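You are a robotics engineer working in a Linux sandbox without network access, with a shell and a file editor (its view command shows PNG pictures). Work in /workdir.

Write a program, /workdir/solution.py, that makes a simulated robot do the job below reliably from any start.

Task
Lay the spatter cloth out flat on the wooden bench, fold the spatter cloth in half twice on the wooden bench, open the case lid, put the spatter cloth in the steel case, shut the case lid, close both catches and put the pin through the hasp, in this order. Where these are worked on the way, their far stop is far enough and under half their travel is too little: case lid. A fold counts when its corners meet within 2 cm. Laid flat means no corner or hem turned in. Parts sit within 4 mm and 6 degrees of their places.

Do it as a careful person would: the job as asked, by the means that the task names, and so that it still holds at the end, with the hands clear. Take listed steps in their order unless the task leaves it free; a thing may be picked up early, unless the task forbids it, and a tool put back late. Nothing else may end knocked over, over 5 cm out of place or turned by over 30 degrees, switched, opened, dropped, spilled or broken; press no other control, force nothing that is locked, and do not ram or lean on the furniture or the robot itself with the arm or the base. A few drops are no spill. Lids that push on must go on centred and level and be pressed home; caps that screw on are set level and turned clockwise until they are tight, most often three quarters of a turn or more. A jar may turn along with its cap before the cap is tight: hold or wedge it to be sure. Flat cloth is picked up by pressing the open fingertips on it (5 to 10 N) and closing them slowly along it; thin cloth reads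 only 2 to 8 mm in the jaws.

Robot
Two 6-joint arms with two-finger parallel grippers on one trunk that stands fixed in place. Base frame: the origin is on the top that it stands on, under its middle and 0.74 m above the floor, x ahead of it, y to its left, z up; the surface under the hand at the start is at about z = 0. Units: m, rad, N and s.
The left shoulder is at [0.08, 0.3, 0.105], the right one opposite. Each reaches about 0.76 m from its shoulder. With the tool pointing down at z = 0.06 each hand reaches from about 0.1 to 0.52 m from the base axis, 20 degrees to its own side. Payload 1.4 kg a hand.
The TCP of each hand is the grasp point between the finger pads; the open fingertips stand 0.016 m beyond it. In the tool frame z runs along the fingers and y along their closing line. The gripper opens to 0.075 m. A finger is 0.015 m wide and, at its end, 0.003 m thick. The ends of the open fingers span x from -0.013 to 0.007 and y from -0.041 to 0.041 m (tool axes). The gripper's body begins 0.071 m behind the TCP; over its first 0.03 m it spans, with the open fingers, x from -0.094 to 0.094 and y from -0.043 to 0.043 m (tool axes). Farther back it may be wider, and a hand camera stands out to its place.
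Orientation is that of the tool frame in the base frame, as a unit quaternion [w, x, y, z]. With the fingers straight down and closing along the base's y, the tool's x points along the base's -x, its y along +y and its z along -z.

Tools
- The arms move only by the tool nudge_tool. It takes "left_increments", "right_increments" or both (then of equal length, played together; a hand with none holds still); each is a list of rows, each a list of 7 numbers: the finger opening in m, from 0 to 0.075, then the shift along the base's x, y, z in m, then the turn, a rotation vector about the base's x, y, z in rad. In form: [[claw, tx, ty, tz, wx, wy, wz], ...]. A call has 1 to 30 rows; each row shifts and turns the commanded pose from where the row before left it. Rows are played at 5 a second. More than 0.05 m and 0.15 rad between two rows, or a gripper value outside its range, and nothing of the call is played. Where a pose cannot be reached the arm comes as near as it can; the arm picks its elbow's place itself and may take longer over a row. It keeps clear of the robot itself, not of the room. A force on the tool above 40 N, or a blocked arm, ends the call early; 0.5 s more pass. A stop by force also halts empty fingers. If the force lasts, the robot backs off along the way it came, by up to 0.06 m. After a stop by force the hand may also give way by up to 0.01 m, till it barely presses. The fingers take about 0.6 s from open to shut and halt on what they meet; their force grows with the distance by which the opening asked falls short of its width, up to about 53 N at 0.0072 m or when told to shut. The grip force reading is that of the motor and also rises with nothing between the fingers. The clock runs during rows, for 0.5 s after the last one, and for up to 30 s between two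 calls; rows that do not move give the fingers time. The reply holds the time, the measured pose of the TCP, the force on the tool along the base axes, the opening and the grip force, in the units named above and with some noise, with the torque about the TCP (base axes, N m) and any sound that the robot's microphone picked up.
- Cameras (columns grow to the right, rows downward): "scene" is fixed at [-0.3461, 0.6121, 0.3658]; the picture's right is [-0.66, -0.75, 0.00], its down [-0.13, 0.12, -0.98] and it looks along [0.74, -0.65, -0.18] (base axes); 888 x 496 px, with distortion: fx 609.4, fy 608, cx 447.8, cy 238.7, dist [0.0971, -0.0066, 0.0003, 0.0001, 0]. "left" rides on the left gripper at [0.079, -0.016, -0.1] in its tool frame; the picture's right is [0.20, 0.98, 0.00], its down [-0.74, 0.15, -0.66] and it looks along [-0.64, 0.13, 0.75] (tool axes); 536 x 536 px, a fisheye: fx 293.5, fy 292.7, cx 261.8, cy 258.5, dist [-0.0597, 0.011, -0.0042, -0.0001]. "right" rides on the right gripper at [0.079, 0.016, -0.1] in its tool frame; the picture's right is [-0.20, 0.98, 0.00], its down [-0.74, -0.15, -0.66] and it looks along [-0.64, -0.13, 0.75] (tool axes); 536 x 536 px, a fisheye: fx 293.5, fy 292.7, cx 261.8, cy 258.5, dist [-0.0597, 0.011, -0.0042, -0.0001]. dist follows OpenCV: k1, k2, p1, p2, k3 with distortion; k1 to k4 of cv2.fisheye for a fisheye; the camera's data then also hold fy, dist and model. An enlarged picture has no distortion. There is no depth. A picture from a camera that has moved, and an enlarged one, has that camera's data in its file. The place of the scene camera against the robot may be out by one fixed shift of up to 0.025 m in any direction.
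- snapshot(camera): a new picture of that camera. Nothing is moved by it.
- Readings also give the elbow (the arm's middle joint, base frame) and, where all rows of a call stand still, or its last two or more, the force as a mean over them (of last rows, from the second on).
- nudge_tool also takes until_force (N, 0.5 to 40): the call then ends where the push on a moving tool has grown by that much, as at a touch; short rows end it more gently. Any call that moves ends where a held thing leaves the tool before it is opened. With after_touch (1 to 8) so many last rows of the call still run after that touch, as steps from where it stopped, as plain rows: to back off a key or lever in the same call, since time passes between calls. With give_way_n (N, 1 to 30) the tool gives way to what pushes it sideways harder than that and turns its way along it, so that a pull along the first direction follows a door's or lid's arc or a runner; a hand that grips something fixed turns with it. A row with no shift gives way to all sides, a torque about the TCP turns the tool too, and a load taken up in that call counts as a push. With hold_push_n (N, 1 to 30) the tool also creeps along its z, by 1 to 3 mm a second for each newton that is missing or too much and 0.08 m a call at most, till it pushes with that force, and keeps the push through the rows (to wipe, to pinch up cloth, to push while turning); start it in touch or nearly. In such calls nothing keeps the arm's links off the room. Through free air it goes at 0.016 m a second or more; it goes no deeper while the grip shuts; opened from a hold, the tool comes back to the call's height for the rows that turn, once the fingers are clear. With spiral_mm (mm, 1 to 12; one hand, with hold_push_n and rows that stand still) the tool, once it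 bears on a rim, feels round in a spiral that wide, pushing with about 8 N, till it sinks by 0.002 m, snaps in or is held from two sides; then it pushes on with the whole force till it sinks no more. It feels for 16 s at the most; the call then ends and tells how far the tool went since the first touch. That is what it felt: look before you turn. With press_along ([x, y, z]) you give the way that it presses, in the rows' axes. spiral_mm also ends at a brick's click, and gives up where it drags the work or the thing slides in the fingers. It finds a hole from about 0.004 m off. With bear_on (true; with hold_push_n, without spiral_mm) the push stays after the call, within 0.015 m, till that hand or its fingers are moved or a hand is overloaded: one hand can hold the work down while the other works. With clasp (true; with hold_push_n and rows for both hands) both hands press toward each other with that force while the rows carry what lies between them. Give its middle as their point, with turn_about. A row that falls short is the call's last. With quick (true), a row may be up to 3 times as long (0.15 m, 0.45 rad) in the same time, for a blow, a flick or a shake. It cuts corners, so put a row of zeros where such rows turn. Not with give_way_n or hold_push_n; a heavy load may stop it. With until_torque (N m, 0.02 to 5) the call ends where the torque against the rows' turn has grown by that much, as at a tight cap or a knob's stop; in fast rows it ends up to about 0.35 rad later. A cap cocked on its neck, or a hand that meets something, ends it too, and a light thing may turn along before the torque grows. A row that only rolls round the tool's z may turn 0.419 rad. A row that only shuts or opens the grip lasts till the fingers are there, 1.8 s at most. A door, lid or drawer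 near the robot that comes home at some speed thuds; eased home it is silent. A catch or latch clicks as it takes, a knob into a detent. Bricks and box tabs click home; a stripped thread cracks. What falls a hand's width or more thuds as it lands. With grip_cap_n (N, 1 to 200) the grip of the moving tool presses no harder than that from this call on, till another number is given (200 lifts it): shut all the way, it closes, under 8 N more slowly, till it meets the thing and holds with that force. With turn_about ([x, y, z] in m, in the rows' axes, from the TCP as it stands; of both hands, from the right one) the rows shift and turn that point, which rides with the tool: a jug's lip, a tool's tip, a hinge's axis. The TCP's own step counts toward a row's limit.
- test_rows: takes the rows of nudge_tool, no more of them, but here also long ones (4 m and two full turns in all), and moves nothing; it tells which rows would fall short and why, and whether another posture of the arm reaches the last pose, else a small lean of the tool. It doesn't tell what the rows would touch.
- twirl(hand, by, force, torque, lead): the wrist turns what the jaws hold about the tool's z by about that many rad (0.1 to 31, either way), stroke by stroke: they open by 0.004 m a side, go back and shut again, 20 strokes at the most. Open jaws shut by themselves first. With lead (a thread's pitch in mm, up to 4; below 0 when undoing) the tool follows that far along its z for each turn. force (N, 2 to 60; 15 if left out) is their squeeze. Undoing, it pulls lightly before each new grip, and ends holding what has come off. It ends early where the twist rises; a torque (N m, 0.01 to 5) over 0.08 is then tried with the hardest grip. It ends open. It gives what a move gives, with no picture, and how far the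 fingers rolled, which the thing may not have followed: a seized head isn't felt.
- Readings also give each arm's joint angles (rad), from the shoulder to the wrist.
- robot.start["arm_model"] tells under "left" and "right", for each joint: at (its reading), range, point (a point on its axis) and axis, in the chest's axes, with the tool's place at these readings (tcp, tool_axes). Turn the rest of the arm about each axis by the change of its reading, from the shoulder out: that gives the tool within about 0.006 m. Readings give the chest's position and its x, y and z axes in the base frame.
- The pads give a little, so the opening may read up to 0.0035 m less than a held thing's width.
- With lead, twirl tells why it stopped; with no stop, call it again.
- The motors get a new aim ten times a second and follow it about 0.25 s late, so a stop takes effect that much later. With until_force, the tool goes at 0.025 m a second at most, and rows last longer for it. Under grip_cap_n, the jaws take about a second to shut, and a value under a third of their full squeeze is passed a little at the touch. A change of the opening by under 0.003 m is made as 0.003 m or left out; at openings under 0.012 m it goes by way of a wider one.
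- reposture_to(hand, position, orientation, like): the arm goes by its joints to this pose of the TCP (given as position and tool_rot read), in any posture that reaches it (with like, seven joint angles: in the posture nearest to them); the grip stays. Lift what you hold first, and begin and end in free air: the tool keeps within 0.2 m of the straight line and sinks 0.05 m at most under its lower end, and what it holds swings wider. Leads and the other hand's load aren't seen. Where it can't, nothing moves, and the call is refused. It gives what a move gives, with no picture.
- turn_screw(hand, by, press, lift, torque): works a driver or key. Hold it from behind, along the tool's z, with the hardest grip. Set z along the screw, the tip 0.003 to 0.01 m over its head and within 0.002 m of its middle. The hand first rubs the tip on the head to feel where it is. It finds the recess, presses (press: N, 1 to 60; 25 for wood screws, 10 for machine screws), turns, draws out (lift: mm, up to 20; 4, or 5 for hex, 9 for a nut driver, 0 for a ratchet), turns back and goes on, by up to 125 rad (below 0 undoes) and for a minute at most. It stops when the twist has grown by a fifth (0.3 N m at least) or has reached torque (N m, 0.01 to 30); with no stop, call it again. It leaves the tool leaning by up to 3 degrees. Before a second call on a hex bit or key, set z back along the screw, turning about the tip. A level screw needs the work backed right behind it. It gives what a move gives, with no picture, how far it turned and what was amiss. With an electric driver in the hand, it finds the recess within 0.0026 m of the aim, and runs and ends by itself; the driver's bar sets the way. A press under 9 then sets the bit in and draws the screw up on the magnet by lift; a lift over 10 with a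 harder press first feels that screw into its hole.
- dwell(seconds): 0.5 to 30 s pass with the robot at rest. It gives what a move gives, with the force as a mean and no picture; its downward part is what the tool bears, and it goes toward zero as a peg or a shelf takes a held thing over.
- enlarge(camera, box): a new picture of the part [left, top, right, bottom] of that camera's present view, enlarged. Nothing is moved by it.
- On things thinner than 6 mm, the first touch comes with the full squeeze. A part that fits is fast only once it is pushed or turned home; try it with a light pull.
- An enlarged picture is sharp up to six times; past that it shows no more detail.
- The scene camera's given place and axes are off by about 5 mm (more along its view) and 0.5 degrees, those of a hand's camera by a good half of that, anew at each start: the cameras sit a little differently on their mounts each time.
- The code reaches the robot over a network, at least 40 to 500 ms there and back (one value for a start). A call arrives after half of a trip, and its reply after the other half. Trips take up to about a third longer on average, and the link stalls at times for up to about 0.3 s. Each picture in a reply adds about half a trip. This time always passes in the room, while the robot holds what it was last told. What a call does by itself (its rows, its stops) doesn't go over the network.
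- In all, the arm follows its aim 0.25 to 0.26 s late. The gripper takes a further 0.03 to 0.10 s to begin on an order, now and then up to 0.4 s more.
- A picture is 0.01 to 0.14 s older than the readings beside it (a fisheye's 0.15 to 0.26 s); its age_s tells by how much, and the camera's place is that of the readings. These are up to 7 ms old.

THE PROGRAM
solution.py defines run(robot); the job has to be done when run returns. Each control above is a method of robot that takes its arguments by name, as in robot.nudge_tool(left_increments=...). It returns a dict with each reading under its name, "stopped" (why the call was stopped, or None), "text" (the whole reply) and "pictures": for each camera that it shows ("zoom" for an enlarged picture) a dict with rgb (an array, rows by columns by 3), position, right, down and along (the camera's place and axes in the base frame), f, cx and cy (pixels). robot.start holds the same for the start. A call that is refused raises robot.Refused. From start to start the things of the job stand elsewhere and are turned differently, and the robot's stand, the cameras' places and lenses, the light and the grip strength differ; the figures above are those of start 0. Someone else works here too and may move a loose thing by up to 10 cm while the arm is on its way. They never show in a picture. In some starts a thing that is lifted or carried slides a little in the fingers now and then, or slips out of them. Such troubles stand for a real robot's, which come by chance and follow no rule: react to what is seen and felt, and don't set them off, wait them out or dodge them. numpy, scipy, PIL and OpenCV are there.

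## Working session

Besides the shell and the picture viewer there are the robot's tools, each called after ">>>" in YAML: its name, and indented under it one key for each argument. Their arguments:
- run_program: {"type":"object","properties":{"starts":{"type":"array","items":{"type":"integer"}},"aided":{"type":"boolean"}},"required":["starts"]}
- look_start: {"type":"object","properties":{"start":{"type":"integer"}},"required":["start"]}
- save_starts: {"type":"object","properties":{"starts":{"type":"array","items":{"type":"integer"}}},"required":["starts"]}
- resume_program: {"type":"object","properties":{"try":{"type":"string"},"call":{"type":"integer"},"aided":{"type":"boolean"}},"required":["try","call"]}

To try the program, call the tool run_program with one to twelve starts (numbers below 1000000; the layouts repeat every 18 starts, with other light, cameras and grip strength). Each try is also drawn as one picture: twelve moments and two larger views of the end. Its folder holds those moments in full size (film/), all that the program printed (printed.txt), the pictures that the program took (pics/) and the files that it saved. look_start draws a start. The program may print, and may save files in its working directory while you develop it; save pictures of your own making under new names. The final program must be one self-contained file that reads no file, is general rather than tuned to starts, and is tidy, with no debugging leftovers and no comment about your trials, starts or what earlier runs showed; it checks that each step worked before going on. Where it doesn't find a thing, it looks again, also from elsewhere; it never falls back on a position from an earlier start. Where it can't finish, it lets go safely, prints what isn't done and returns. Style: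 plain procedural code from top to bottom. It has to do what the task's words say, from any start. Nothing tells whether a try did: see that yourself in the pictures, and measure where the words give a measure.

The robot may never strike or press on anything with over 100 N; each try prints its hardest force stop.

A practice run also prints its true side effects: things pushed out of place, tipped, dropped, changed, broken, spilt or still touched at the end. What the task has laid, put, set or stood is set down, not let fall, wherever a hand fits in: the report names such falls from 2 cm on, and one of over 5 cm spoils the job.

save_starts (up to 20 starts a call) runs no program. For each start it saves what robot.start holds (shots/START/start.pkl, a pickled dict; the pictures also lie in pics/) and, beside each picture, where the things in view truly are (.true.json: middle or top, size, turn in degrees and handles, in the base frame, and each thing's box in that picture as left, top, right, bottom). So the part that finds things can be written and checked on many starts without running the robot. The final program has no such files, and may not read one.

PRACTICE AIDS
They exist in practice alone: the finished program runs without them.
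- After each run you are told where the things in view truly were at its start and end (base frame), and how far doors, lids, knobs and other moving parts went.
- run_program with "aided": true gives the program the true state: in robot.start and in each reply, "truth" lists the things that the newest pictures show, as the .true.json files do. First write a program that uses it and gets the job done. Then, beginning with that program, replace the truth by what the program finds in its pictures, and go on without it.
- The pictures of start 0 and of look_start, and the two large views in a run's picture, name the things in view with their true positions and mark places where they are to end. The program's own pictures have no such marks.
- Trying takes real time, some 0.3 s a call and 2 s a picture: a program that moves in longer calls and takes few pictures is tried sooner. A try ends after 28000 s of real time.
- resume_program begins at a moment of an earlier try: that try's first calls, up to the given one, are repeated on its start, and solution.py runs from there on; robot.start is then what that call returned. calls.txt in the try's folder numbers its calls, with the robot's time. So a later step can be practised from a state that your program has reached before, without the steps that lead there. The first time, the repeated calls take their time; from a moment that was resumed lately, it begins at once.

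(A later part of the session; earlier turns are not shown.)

View /workdir/dev/a.png

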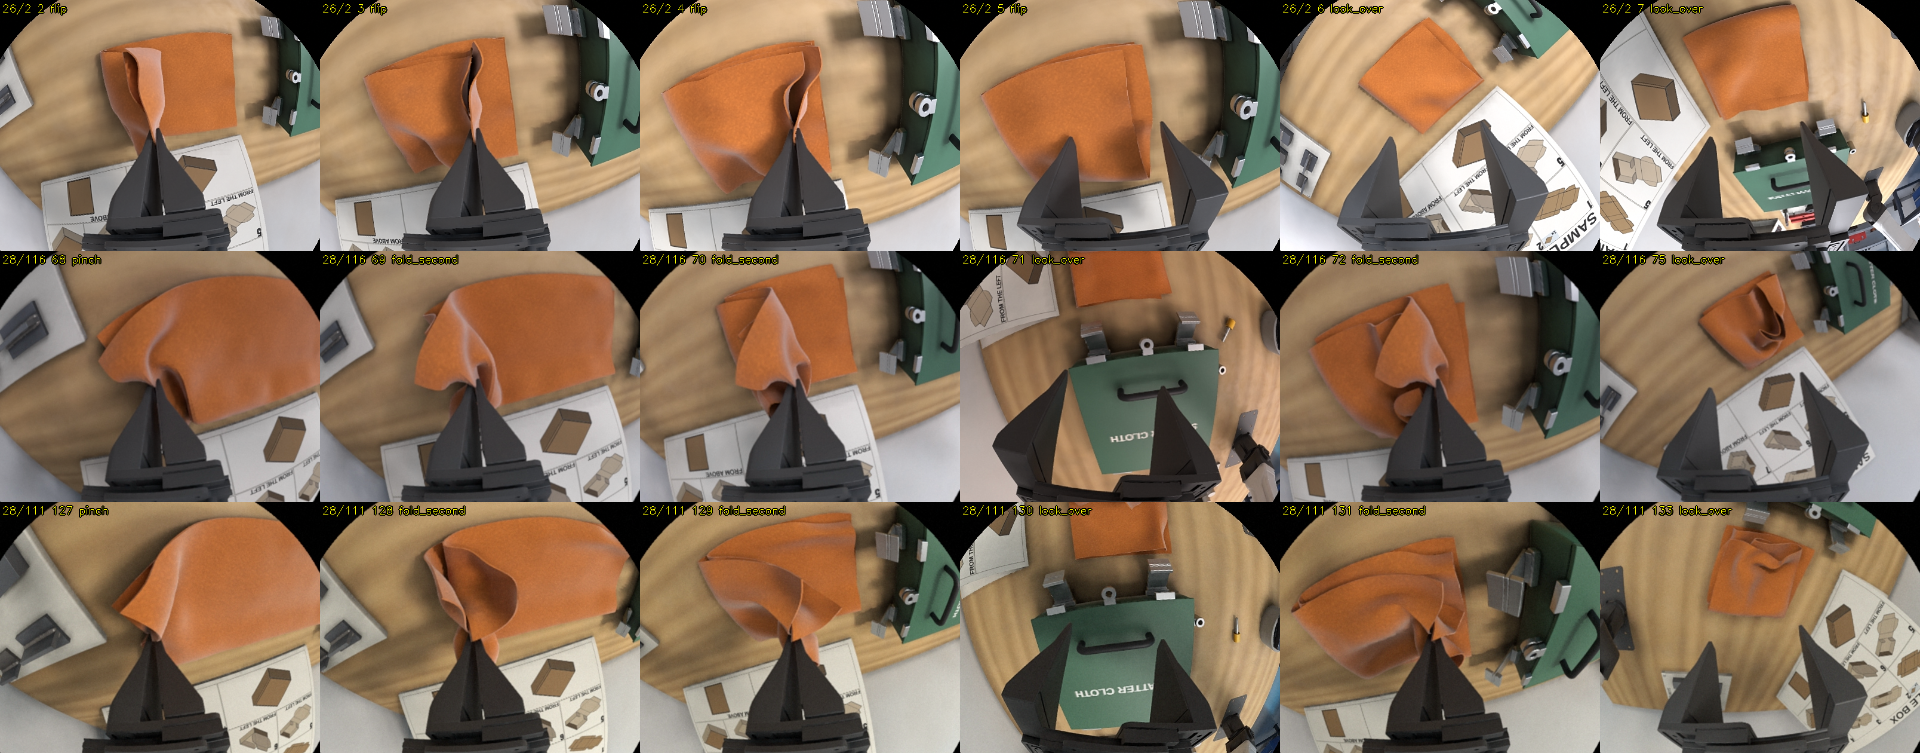

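```bash
cd /workdir; ls; wc -c src/*.py; cat src/g_fold.py
```

```text
dev
pics
runs
shots
solution.py
src
start0
  6262 src/a_geom.py
  5644 src/b_calib.py
 17573 src/c_move.py
  7789 src/d_hold.py
  5269 src/dev.py
 10342 src/e_see.py
 15917 src/f_flat.py
 13687 src/g_fold.py
  5500 src/h_case.py
 15320 src/i_pin.py
  6302 src/x17.py
  1903 src/x18.py
  2548 src/x19.py
  1213 src/x20.py
  2060 src/x21.py
   819 src/z_main.py
118148 total


# ---------------------------------------------------------------- folding

# A fold is pinched up as a ridge along the middle line. Hung from it and drawn along, both halves come down as one.
GATHER = 0.048  # the opening from which a ridge is pinched up
TENT = 0.068  # at this height of the ridge the cloth is taut, and its ends still lie on the bench
ALL_LAYERS = 0.00285  # the jaws read more than this on four layers
P = dict(grip=0.55, bite=0.045, scoop=1)  # dev


def drape(places, way, length, ends, lean):
    """Hang the held cloth over these places, and draw it along `way` as it sinks, so that all layers trail."""
    draw(places, way, [(0, length + 0.02)], 0.003, step=0.015)
    look("right"); state("hang")  # dev
    draw(places, way, [(0.02, length + 0.004), (0.05, length - 0.012), (0.085, length - 0.025)], 0.01, step=0.012)
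    S.held.update({hand: spin(lean * np.cross(UP, way)) @ S.held[hand] for hand in places})
    draw(places, way, ends, 0.003, step=0.012)
    look("right"); state("draped"); note("lean", *(tip_pose(h)[1][:, 2] for h in places))  # dev


def slip_off(hands, way):
    """Let go of a crease, and draw the fingers off it along `way` and up."""
    fingers(hands, [0.012, 0.022, 0.022, 0.022])
    carry({hand: [tip_pose(hand)[0] + ahead * way + z * UP for ahead, z in ((0.04, 0.03), (0.05, 0.08))] for hand in hands}, 0.012)


def drop_ridge(hands, way):
    """Lay a ridge down to one side and let go of it."""
    carry({hand: [tip_pose(hand)[0] * [1, 1, 0] + ahead * way + z * UP for ahead, z in ((0.03, 0.055), (0.05, 0.02))]
           for hand in hands}, 0.012)
    let_go(hands, 0.04)


def hems_about(hand, way, inward, offsets, at):
    """How far the cloth reaches on the bench behind and ahead of a hand's fingertips, by that hand's camera.

    The hems are traced at offsets along `inward`, and measured at the offset `at`. NaN for one that is hidden."""
    view, steps, reaches = look(hand), np.arange(0.03, 0.21, CELL), []
    orange, clear = orangeness(view), unhidden(view)
    for sign in (-1, 1):
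        grid = tip_pose(hand)[0] * [1, 1, 0] + CELL * UP + sign * steps[:, None] * way + offsets[:, None, None] * inward
        seen, cloth = sample(view, clear, grid) > 0.99, sample(view, orange, grid) > 0.5
        hem = (cloth & seen)[:, :-6] & np.all([(seen & ~cloth)[:, k:k - 6] for k in range(1, 6)], 0)
        found = hem.any(1)
        ends = steps[np.argmax(hem[found] * np.arange(hem.shape[1]), 1)] + CELL / 2
        reaches.append(theilslopes(ends, offsets[found] - at, method="joint")[1] if found.sum() > 5 else np.nan)
    note("hems", hand, 1000 * np.array(reaches), "true", np.sort(1000 * (true_corners() - tip_pose(hand)[0]) @ way).round(), width(hand))  # dev
    LOG[-1].update(tag=f"hems{tip_pose(hand)[0][2] > .03 and S.grip[hand] == 0:d}", way=way)  # dev
    return reaches


def on_middle(hand, point, way, inward):
    """A point of the cloth's middle line, set right by a look from above it."""
    behind, ahead = hems_about(hand, way, inward, np.arange(0.01, 0.12, 0.005), 0.03)
    off = (tip_pose(hand)[0] - point) @ way + (ahead - behind) / 2
    return point + 0.7 * off * way if abs(behind + ahead - CLOTH) < 0.018 and abs(off) < 0.02 else point


def raise_middle(mask):
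    """Pinch up a ridge across the flat cloth, a hand at each end of it. Returns the way across it, or None."""
    corners = outer_corners(mask)
    ends = {"left": corners[[0, 3]].mean(0), "right": corners[[1, 2]].mean(0)}
    way = into_cloth(ends)
    inward = {hand: SIDE[hand] * np.cross(way, UP) for hand in SIDE}
    points = {hand: ends[hand] + 0.018 * inward[hand] for hand in SIDE}
    x, y, _ = in_bench(points["right"])
    if x < TRAY_X + 0.04:
        points["right"] += max(TRAY_Y + 0.02 - y, 0) * inward["right"]
    axes, cost = stances(points, dict.fromkeys(SIDE, heading(way)), GATHER, 0, 1)
    note("ridge1", cost, *(x for h in SIDE for x in (axes[h][:, 0], axes[h][:, 2])), S.trim)  # dev
    for hand in ("right", "left"):
        points[hand] += 0.01 * inward[hand] * (axes[hand][:, 0] @ inward[hand] > 0)
        hover(hand, points[hand], axes[hand], GATHER)
    for hand in SIDE:
        points[hand] = on_middle(hand, points[hand], way, inward[hand]) + (S.trim[hand] + 0.0005) * way
    if not pinch(points):
        let_go(SIDE)
        return None
    draw({hand: points[hand] - 0.0015 * inward[hand] + S.touched[hand] * UP for hand in SIDE}, way, [(0, TENT)], 0.003, step=0.012)
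    return way


def halves_match(way, within):
    """True if the two halves of the raised cloth are as long as they should be. If not, trims the next pinch."""
    way, good = into_cloth({hand: tip_pose(hand)[0] for hand in SIDE}), True
    for hand in SIDE:
        behind, ahead = hems_about(hand, way, SIDE[hand] * np.cross(way, UP), np.arange(0, 0.09, 0.005), -0.015)
        miss = ahead - behind + 0.002
        good &= holds(hand) and abs(miss) < within and ahead + behind > 0.178
        S.trim[hand] += np.clip(0.25 * np.nan_to_num(miss), -0.0025, 0.0025)
        note("MISS1", hand, 1000 * miss, 1000 * (ahead + behind), S.touched[hand])  # dev
    return good


def fold_first(mask, within):
    """Fold the flat cloth into a strip that lies across the lane, its crease toward the robot. True if it was laid."""
    way = raise_middle(mask)
    if way is None:
        return False
    if not halves_match(way, within):
        drop_ridge(SIDE, way)
        return False
    length, span = (CLOTH - GATHER) / 2 + 0.006, size(between_hands())
    carry({hand: [tip_pose(hand)[0] * [1, 1, 0] + (length + 0.025) * UP] for hand in SIDE}, 0.015)
    turn_held(SIDE, S.bench[2] - heading(way))
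    places = abreast(min(out_from_robot(0.445), 0.105), LANE, 0, span)
    drape(places, -away(), length, [(0.135, length - 0.07), (0.175, 0.03), (0.19, 0.016)], 0.6)
    slip_off(SIDE, -0.6 * away())
    return True


def close_on(point, way):
    """Let go of the ridge, and close the right hand on it at another point, clear of what lies flat."""
    fingers(["right"], [0.012, 0.03])
    shift(["right"], 0.035 * UP)
    go("right", point + 0.04 * UP, stance("right", point + 0.006 * UP, heading(way), 0.05)[0], grip=0.045)
    go("right", point + 0.01 * UP)
    settle({"right": point + 0.006 * UP})
    openings = [*np.arange(0.04, 0, -0.004), 0, 0, 0]
    play({"right": [[opening, 0, 0, 0.0002 * (-1) ** k, 0, 0, 0] for k, opening in enumerate(openings)]})
    S.held["right"] = tip_pose("right")[1]
    look("right"); note("closed", width("right"))  # dev


def raise_strip_middle(mask):
    """Pinch up a ridge at the strip's crease, where both layers come, work it across, and hold it by its middle.

    Returns the way across the ridge and whether all layers are held."""
    box, middle = bundle(mask)[0], middle_of(mask)
    way, across = unit(box[1] - box[0]), unit(box[3] - box[0])
    rim = rim_of(mask) - middle
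    edges = rim[abs(rim @ way) < 0.03] @ across
    crease, breadth = middle + edges.min() * across, np.ptp(edges)
    point = crease + 0.006 * across
    R, cost = stance("right", point, heading(way), 0.068)
    note("ridge2", cost, R[:, 2], breadth, S.trim)  # dev
    hover("right", point, R, 0.068)
    point = on_middle("right", point, way, across) + S.trim["strip"] * way
    if not pinch({"right": point}):
        return way, False
    go("right", point + 0.008 * UP)
    reached, goals, spare = 0.04, [0.33, 0.62, 0.9, P["grip"]][:4 - (P["grip"] > 0.85)], 3
    while goals:
        close_on(point + (goals[0] * breadth - 0.006) * across, way)
        if width("right") > ALL_LAYERS or spare == 0:
            reached = goals.pop(0)
        else:
            goals.insert(0, (reached + goals[0]) / 2)
            spare -= 1
    draw({"right": point + (reached * breadth - 0.006) * across}, way, [(0, TENT)], 0.003, step=0.012)
    return way, holds("right")


def ends_match(way, within):
    """True if the two halves of the raised strip are equally long. If not, trims the next pinch."""
    behind, ahead = hems_about("right", way, np.cross(UP, way), np.arange(-0.06, 0.061, 0.005), 0.05)
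    note("MISS2", 1000 * (ahead - behind), 1000 * (ahead + behind))  # dev
    if abs(ahead - behind) < 0.03:
        S.trim["strip"] += 0.25 * (ahead - behind)
    return abs(ahead - behind) < within and 0.175 < ahead + behind < 0.235


def shake_out(mask):
    """Lift the folded cloth by the far hem of its top layer, so that it falls open, and lay it down."""
    rim = rim_of(mask) - middle_of(mask)
    point = middle_of(mask) + ((rim[abs(rim @ np.cross(away(), UP)) < 0.02] @ away()).max() - 0.04) * away()
    hover("right", point, stance("right", point, S.bench[2], 0.04)[0], 0.04)
    if pinch({"right": point}):
        place = {"right": at_bench(min(LEAFLET_X - 0.03, out_from_robot(0.44)), LANE)}
        draw(place, -away(), [(0.08, 0.15), (0.06, HANG + 0.07)], 0.01)
        scene()  # dev
        draw(place, -away(), [(0, HANG + 0.01), (0.03, HANG - 0.04), (0.13, HANG - 0.11), (0.2, 0.072), (0.24, RELEASE)], 0.01)
    let_go(["right"])


def unfold():
    """Undo folds that have gone wrong."""
    for _ in range(3):
        mask = survey(lane_middle())[1]
        state("unfold")  # dev
        if spread_of(mask) > 0.6 or bundle(mask)[1].min() > 0.7 * CLOTH:
            return
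        with another_try():
            shake_out(mask)


def fold_second(mask, within):
    """Fold the strip into a packet, its new crease to the right. True if it was laid."""
    way, held = raise_strip_middle(mask)
    if not (held and ends_match(way, within)):
        drop_ridge(["right"], way) if held else let_go(["right"])
        return False
    length, right = 0.135, np.cross(away(), UP)
    turn_held(["right"], heading(right) - heading(way))
    carry({"right": [tip_pose("right")[0] * [1, 1, 0] + (length + 0.025) * UP]}, 0.012)
    path = [(0.125, length - 0.03), (0.165, length - 0.035), (0.205, length - 0.06), (0.235, 0.045), (0.245, 0.016)]
    drape({"right": at_bench(out_from_robot(0.35), -0.2)}, right, length, path, 0.6)
    slip_off(["right"], 0.6 * right)
    return True


def is_folded(mask, length):
    """True if an outline is that of the cloth folded evenly to half its breadth and to this length."""
    sides = bundle(mask)[1]
    note("folded?", sides, mask.sum() * CELL ** 2 / sides.prod())  # dev
    even = mask.sum() * CELL ** 2 > 0.87 * sides.prod()
    return even and abs(sides[0] - length - 0.003) < 0.022 and abs(sides[1] - CLOTH / 2 - 0.005) < 0.02


def fold_twice():
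    """Lay the cloth flat and fold it twice, anew from where it is not as it should be."""
    S.trim = dict.fromkeys([*SIDE, "strip"], 0.0)
    for attempt in range(8):
        if not fold_first(lay_flat()[1], 0.009 + 0.001 * attempt):
            continue
        mask = survey(lane_middle())[1]
        state("fold1")  # dev
        if is_folded(mask, CLOTH) and fold_second(mask, 0.012 + 0.001 * attempt):
            mask = survey(lane_middle())[1]
            state("fold2")  # dev
            if is_folded(mask, CLOTH / 2):
                return
        unfold()
    raise Failed("the folds are not even")


# ---------------------------------------------------------------- putting the cloth in the case

def take_edge(edge, way, bite, tilt, rise=0.0):
    """Pinch all layers at a point of an edge with the right hand. True if cloth is then held."""
    point = edge * [1, 1, 0] + (bite - GAP) / 2 * way + rise * UP
    R, cost = stance("right", point, heading(way), bite + GAP, tilt)
    note("take_edge", cost, R[:, 2])  # dev
    if cost > 6:
        return False
    hover("right", point, R, bite + GAP)
    if is_bare(look("right"), edge + 0.02 * way):
        return False
    if pinch({"right": point}, P["scoop"] * way) and width("right") > ALL_LAYERS:
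        return True
    let_go(["right"])
    return False


def lay_in_case(length, aside):
    """Carry the packet, held by its crease, over the open case and lay it on the floor from the hinge on."""
    way, places = level(S.case[2] - np.pi / 2), {"right": at_case(aside, 0.092, 0.004)}
    carry({"right": [tip_pose("right")[0] * [1, 1, 0] + (length + 0.09) * UP]}, step=0.015)
    draw(places, way, [(0.15, length + 0.09), (0.05, length + 0.08), (0.005, length + 0.045)], 0.01, step=0.015)
    scene()  # dev
    drape(places, way, length, [(0.122, length - 0.08), (0.145, 0.032), (0.155, 0.018)], 0.35)
    slip_off(["right"], 0.35 * way)


def lies_in_case():
    """True if views from above show cloth on the case's floor and none on or over its walls."""
    x, y = np.meshgrid(*[np.arange(-0.14, 0.14, 0.002)] * 2)
    ring, views = np.maximum(abs(x), abs(y)), []
    for _ in range(2):
        views.append(look_over("right", square(at_case(0, 0, 0.004), 0.2), views, 0.3))
    orange = np.min([sample(view, (orangeness(view) > 0.5) | (unhidden(view) == 0), at_case(x, y, 0.05)) for view in views], 0)
    seen = np.max([sample(view, unhidden(view), at_case(x, y, 0.05)) for view in views], 0)
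    inside, over = ((orange * seen)[where].sum() * 0.002 ** 2 for where in (ring < 0.1, ring > 0.107))
    state("stowed"); note("in case", inside, over)  # dev
    return inside > 0.008 and over < 0.0001


def stow():
    for tilt in (0.07, 0.1, 0.04, 0.14):
        box, sides = bundle(survey(lane_middle())[1])
        state("packet")  # dev
        crease, way = (box[1] + box[2]) / 2, unit(box[0] - box[1])
        if take_edge(crease, way, P["bite"], tilt, 0.003):
            turn_held(["right"], S.case[2] + np.pi / 2 - heading(way))
            lay_in_case(0.125, 0)
            if lies_in_case():
                return
    raise Failed("the cloth is not in the case")
```

```bash
cd /workdir; cat src/d_hold.py; cat src/x21.py
```

```text
# ---------------------------------------------------------------- taking and carrying

HOVER = 0.06
RELEASE = 0.029  # from this height the pinched pleat springs open as it lands


def heading(v):
    return np.arctan2(v[..., 1], v[..., 0])


def level(angle):
    """The level unit vector with this heading."""
    return np.stack([np.cos(angle), np.sin(angle), 0 * angle], -1)


def wrap(angle, period=2 * np.pi):
    return (angle + period / 2) % period - period / 2


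def strain(hand, q, grip, want=0.015, **room):
    """A cost that is nil where the arm has room in its joints and round it, and passes 1 where it has too little."""
    return (np.maximum(0.16 - joint_room(q), 0) / 0.09) ** 4 + (
        np.maximum(want - clearance(hand, q, grip, **room), 0) / (want - 0.004)) ** 4


def stance(hand, point, closing, grip, tilt=0.0, toward=(0, 0, 0), camera=(0, 0, 0), **room):
    """The best tool axes for a pinch at a point along the heading `closing`, and their cost.

    The fingertips are level, or by `tilt` the one ahead is higher. If they can, they point down and so far `toward`,
    and the hand's camera stands out to the side `camera`."""
    yaw, lean = (a.ravel() for a in np.meshgrid(closing + np.radians(np.arange(0, 360, 5)), np.arange(-0.75, 0.8, 0.05)))
    R = hand_axes(yaw, lean)
    cost = size(R[..., 2] * [1, 1, 0] - toward) ** 2 + 8 * wrap(yaw + np.pi / 2 - closing, np.pi) ** 2
    cost += size(np.array(camera)) * (R[..., 0] @ camera < 0)
    R, cost = spin(tilt * level(closing - np.pi / 2)) @ R[cost < 2], cost[cost < 2]
    for rise in (0, HOVER):
        q = joints_at(hand, point + rise * UP, R)
        cost = cost + strain(hand, q, grip, **room) + 0.015 * np.nan_to_num((q[:, 4:] ** 2).sum(1))
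    return R[np.argmin(cost)], cost.min()


def stances(points, closings, grip, tilt, cameras_out=0):
    """The tool axes for hands that pinch at the same time and keep clear of each other, and the greater cost."""
    axes, costs, other = {}, {}, False
    for hand in ("left", "right", "left"):
        across = points[OTHER[hand]] - points[hand]
        toward = unit(across) * max(0, 6 * (0.205 - size(across)))
        axes[hand], costs[hand] = stance(hand, points[hand], closings[hand], grip, tilt, toward, -cameras_out * unit(across), other=other)
        other = joints_at(hand, points[hand] + HOVER / 2 * UP, axes[hand])
    return axes, max(costs.values())


def hover(hand, point, R, opening):
    if not travel(hand, joints_at(hand, point + HOVER * UP, R), grip=opening):
        raise Failed(f"the {hand} arm was kept from its place")


def bear_down(points, push):
    """From above them, set the fingertips on these points and press."""
    follow({hand: line(hand, point + 0.012 * UP) for hand, point in points.items()}, 0.02)
    settle({hand: point + 0.009 * UP for hand, point in points.items()}, 0.002)
    shift(points, -0.012 * UP, 0.007)
    play({hand: [[S.grip[hand], 0, 0, 0, 0, 0, 0]] * 5 for hand in points}, hold_push_n=push, press_along=[0, 0, -1])


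def pinch(points, scoop=0 * UP, push=7):
    """From above it, press the open fingertips on the cloth and close them along it. True if cloth is then held.

    With `scoop`, the way into the cloth, the finger ahead stays where it is and the other comes to it."""
    bear_down(points, push)
    for hand in points: look(hand)  # dev
    for _ in range(3):
        steps = np.arange(0, max(map(width, points)) - 0.003, 0.004)[::-1]
        rows = [[opening, *(0.002 * scoop), 0, 0, 0] for opening in steps] + [[0] * 7]
        if not play(dict.fromkeys(points, rows), hold_push_n=push, press_along=[0, 0, -1]):
            break
    S.held.update({hand: tip_pose(hand)[1] for hand in points})
    S.touched.update({hand: tip_pose(hand)[0][2] for hand in points})
    ease(points, 0.015)
    for hand in points: look(hand); note("pinched", hand, width(hand))  # dev
    return all(map(holds, points))


def holds(hand):
    return width(hand) > 0.00025


def ease(hands, height, within=0.006):
    """Take the push off the bench."""
    aims = {hand: tip_pose(hand)[0] * [1, 1, 0] + height * UP for hand in hands}
    shift(hands, (0.012 + height) * UP)
    settle(aims, within)


def plan_carry(hand, route, beside):
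    """Joint readings that take the fingertips along a route, the jaws kept square to the cloth as the arm allows."""
    start, R = tip_pose(hand)
    points = through([start, *route], 6)
    turning = Rotation.from_matrix(S.held[hand] @ R.T).as_rotvec()
    wishes = spin(np.linspace(0, 1, len(points))[:, None] * turning) @ R
    path = [joints(hand)]
    for k, (point, wish) in enumerate(zip(points[1:], wishes[1:]), 1):
        hem, other = np.cross(wish[:, 1], UP), beside is not None and beside[k]
        for spread in (0.4, 0.12, 0.03):
            tries = spin(np.linspace(0, spread, 120)[:, None] * S.random.normal(size=(120, 3))) @ R
            q = joints_at(hand, point, tries)
            cost = 0.6 * angle_between(tries, wish) ** 2 + 2 * size(hem @ (tries - wish)) ** 2 + 0.2 * size(q - path[-1]) ** 2
            best = np.argmin(np.nan_to_num(cost + strain(hand, q, 0, 0.02, other=other), nan=1e9))
            R = tries[best]
        path.append(q[best])


def carry(routes, step=0.02, **options):
    """Take the hands along their routes, turning them to the axes in S.held."""
    paths = {}
    for hand in ("left", "right", "left") if len(routes) > 1 else routes:
        paths[hand] = plan_carry(hand, routes[hand], paths.get(OTHER[hand]))
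    for hand, path in paths.items():  # dev
        note("carry", hand, "room", joint_room(path).min(), "clear", clearance(hand, path, 0, other=paths.get(OTHER[hand], False)).min(), "jump", abs(np.diff(path, axis=0)).max(), "z", forward(hand, path[-1])[1][:, 2].round(2), "y", forward(hand, path[-1])[1][:, 1].round(2))  # dev
    return follow({hand: through(path, 4) for hand, path in paths.items()}, step, **options)


def turn_held(hands, angle):
    S.held.update({hand: turn(2, wrap(angle)) @ S.held[hand] for hand in hands})


def between_hands():
    return tip_pose("right")[0] - tip_pose("left")[0]


def abreast(x, y, z, span):
    """Places for the two hands side by side about a point of the bench's frame."""
    return {hand: at_bench(x, y + SIDE[hand] * span / 2, z) for hand in SIDE}


def stretch(most):
    """Move the hands apart till the cloth between them is taut. Returns how far apart they then are."""
    way = unit(between_hands())
    while size(between_hands()) < most:
        stopped = play({hand: [[0, *(-0.003 * SIDE[hand] * way), 0, 0, 0], [0] * 7, [0] * 7] for hand in SIDE})
        pull = np.subtract(S.reply["left_force"], S.reply["right_force"]) @ way / 2
        note("span", size(between_hands()), "pull", pull)  # dev
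        if stopped or pull > 3:
            break
    return size(between_hands())


def let_go(hands, opening=0.06):
    """Open the fingers where they are and lift them clear."""
    fingers(hands, [0.012, opening / 2, opening, opening])
    carry({hand: [tip_pose(hand)[0] + 0.07 * UP] for hand in hands})


def put_down():
    """Lower what the hands hold till it rests on something, and let go of it."""
    for hand in SIDE:
        if S.grip[hand] == 0 and holds(hand):
            shift([hand], -max(tip_pose(hand)[0][2] - 0.02, 0.001) * UP, 0.02, until_force=8)
    for hand in SIDE:
        fingers([hand], [max(S.grip[hand], 0.04)] * 2, grip_cap_n=200)
        if tip_pose(hand)[0][2] < 0.15:
            shift([hand], 0.07 * UP)


@contextlib.contextmanager
def another_try():
    """If the steps within fail, put down what is held and go on."""
    try:
        yield
    except (Failed, S.robot.Refused):
        note("FAILED", traceback.format_exc()[-400:])  # dev
        put_down()


def spread4():
    c = true_corners(); return size(c[:, None] - c).max()
_is_folded = is_folded
def is_folded(mask, length):
    sides = bundle(mask)[1]; note("folded?", sides, mask.sum() * CELL ** 2 / sides.prod())
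    c = true_corners(); d = np.sort(size(c[:, None] - c), 1)
    return d[:, 1].max() < .02 and sides[0] > .29 if length > .2 else spread4() < .04
def fold_second(mask, within):
    way, held = raise_strip_middle(mask)
    if not (held and ends_match(way, .025)):
        drop_ridge(["right"], way) if held else let_go(["right"])
        return False
    length, right = 0.135, np.cross(away(), UP)
    turn_held(["right"], heading(right) - heading(way)); upright = S.held["right"]
    long = [(0.125, length - 0.03), (0.165, length - 0.035), (0.205, length - 0.06), (0.235, 0.045), (0.245, 0.016)]
    short = [(0.11, length - 0.03), (0.145, length - 0.04), (0.18, length - 0.07), (0.2, 0.04), (0.212, 0.014)]
    for x, path, lean in ((.35, long, .6), (.33, [(0.125, .08), (.15, .03), (.17, .016), (.235, .016)], .6), (.30, short, 1.05)):
        S.held["right"] = upright
        carry({"right": [tip_pose("right")[0] * [1, 1, 0] + (length + 0.025) * UP]}, 0.015)
        drape({"right": at_bench(out_from_robot(x), -0.2)}, right, length, path, lean)
    slip_off(["right"], right)
    return True
def discard():
    D.over = 1; put_down(); mask = survey(lane_middle())[1]; p = middle_of(mask)
    hover('right', p, stance('right', p, S.bench[2], .06)[0], .06); pinch({'right': p})
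    q = at_bench(out_from_robot(.37), -.45)
    carry({'right': [p + .25 * UP, q + .25 * UP, q + .04 * UP]}, .03); let_go(['right'])
def main(robot):
    global LIMIT
    dev_start(robot); LIMIT = 960
    k = STARTS.index(D.start) if D.start in STARTS else 0
    P.update(grip=(.55, .72, .9)[k % 3], bite=(.045, .03, .025, .038)[k % 4], scoop=(1, 1, 0, 1)[k % 4]); note('KIND', P)
    fold_twice(); LIMIT = 1100
    open_lid(); stow(); shut_lid()
    close_catches(); pin_the_hasp(); note('DONE')
STARTS = [109, 115, 116, 16, 6, 0, 10, 108, 4, 7, 120, 121]
```

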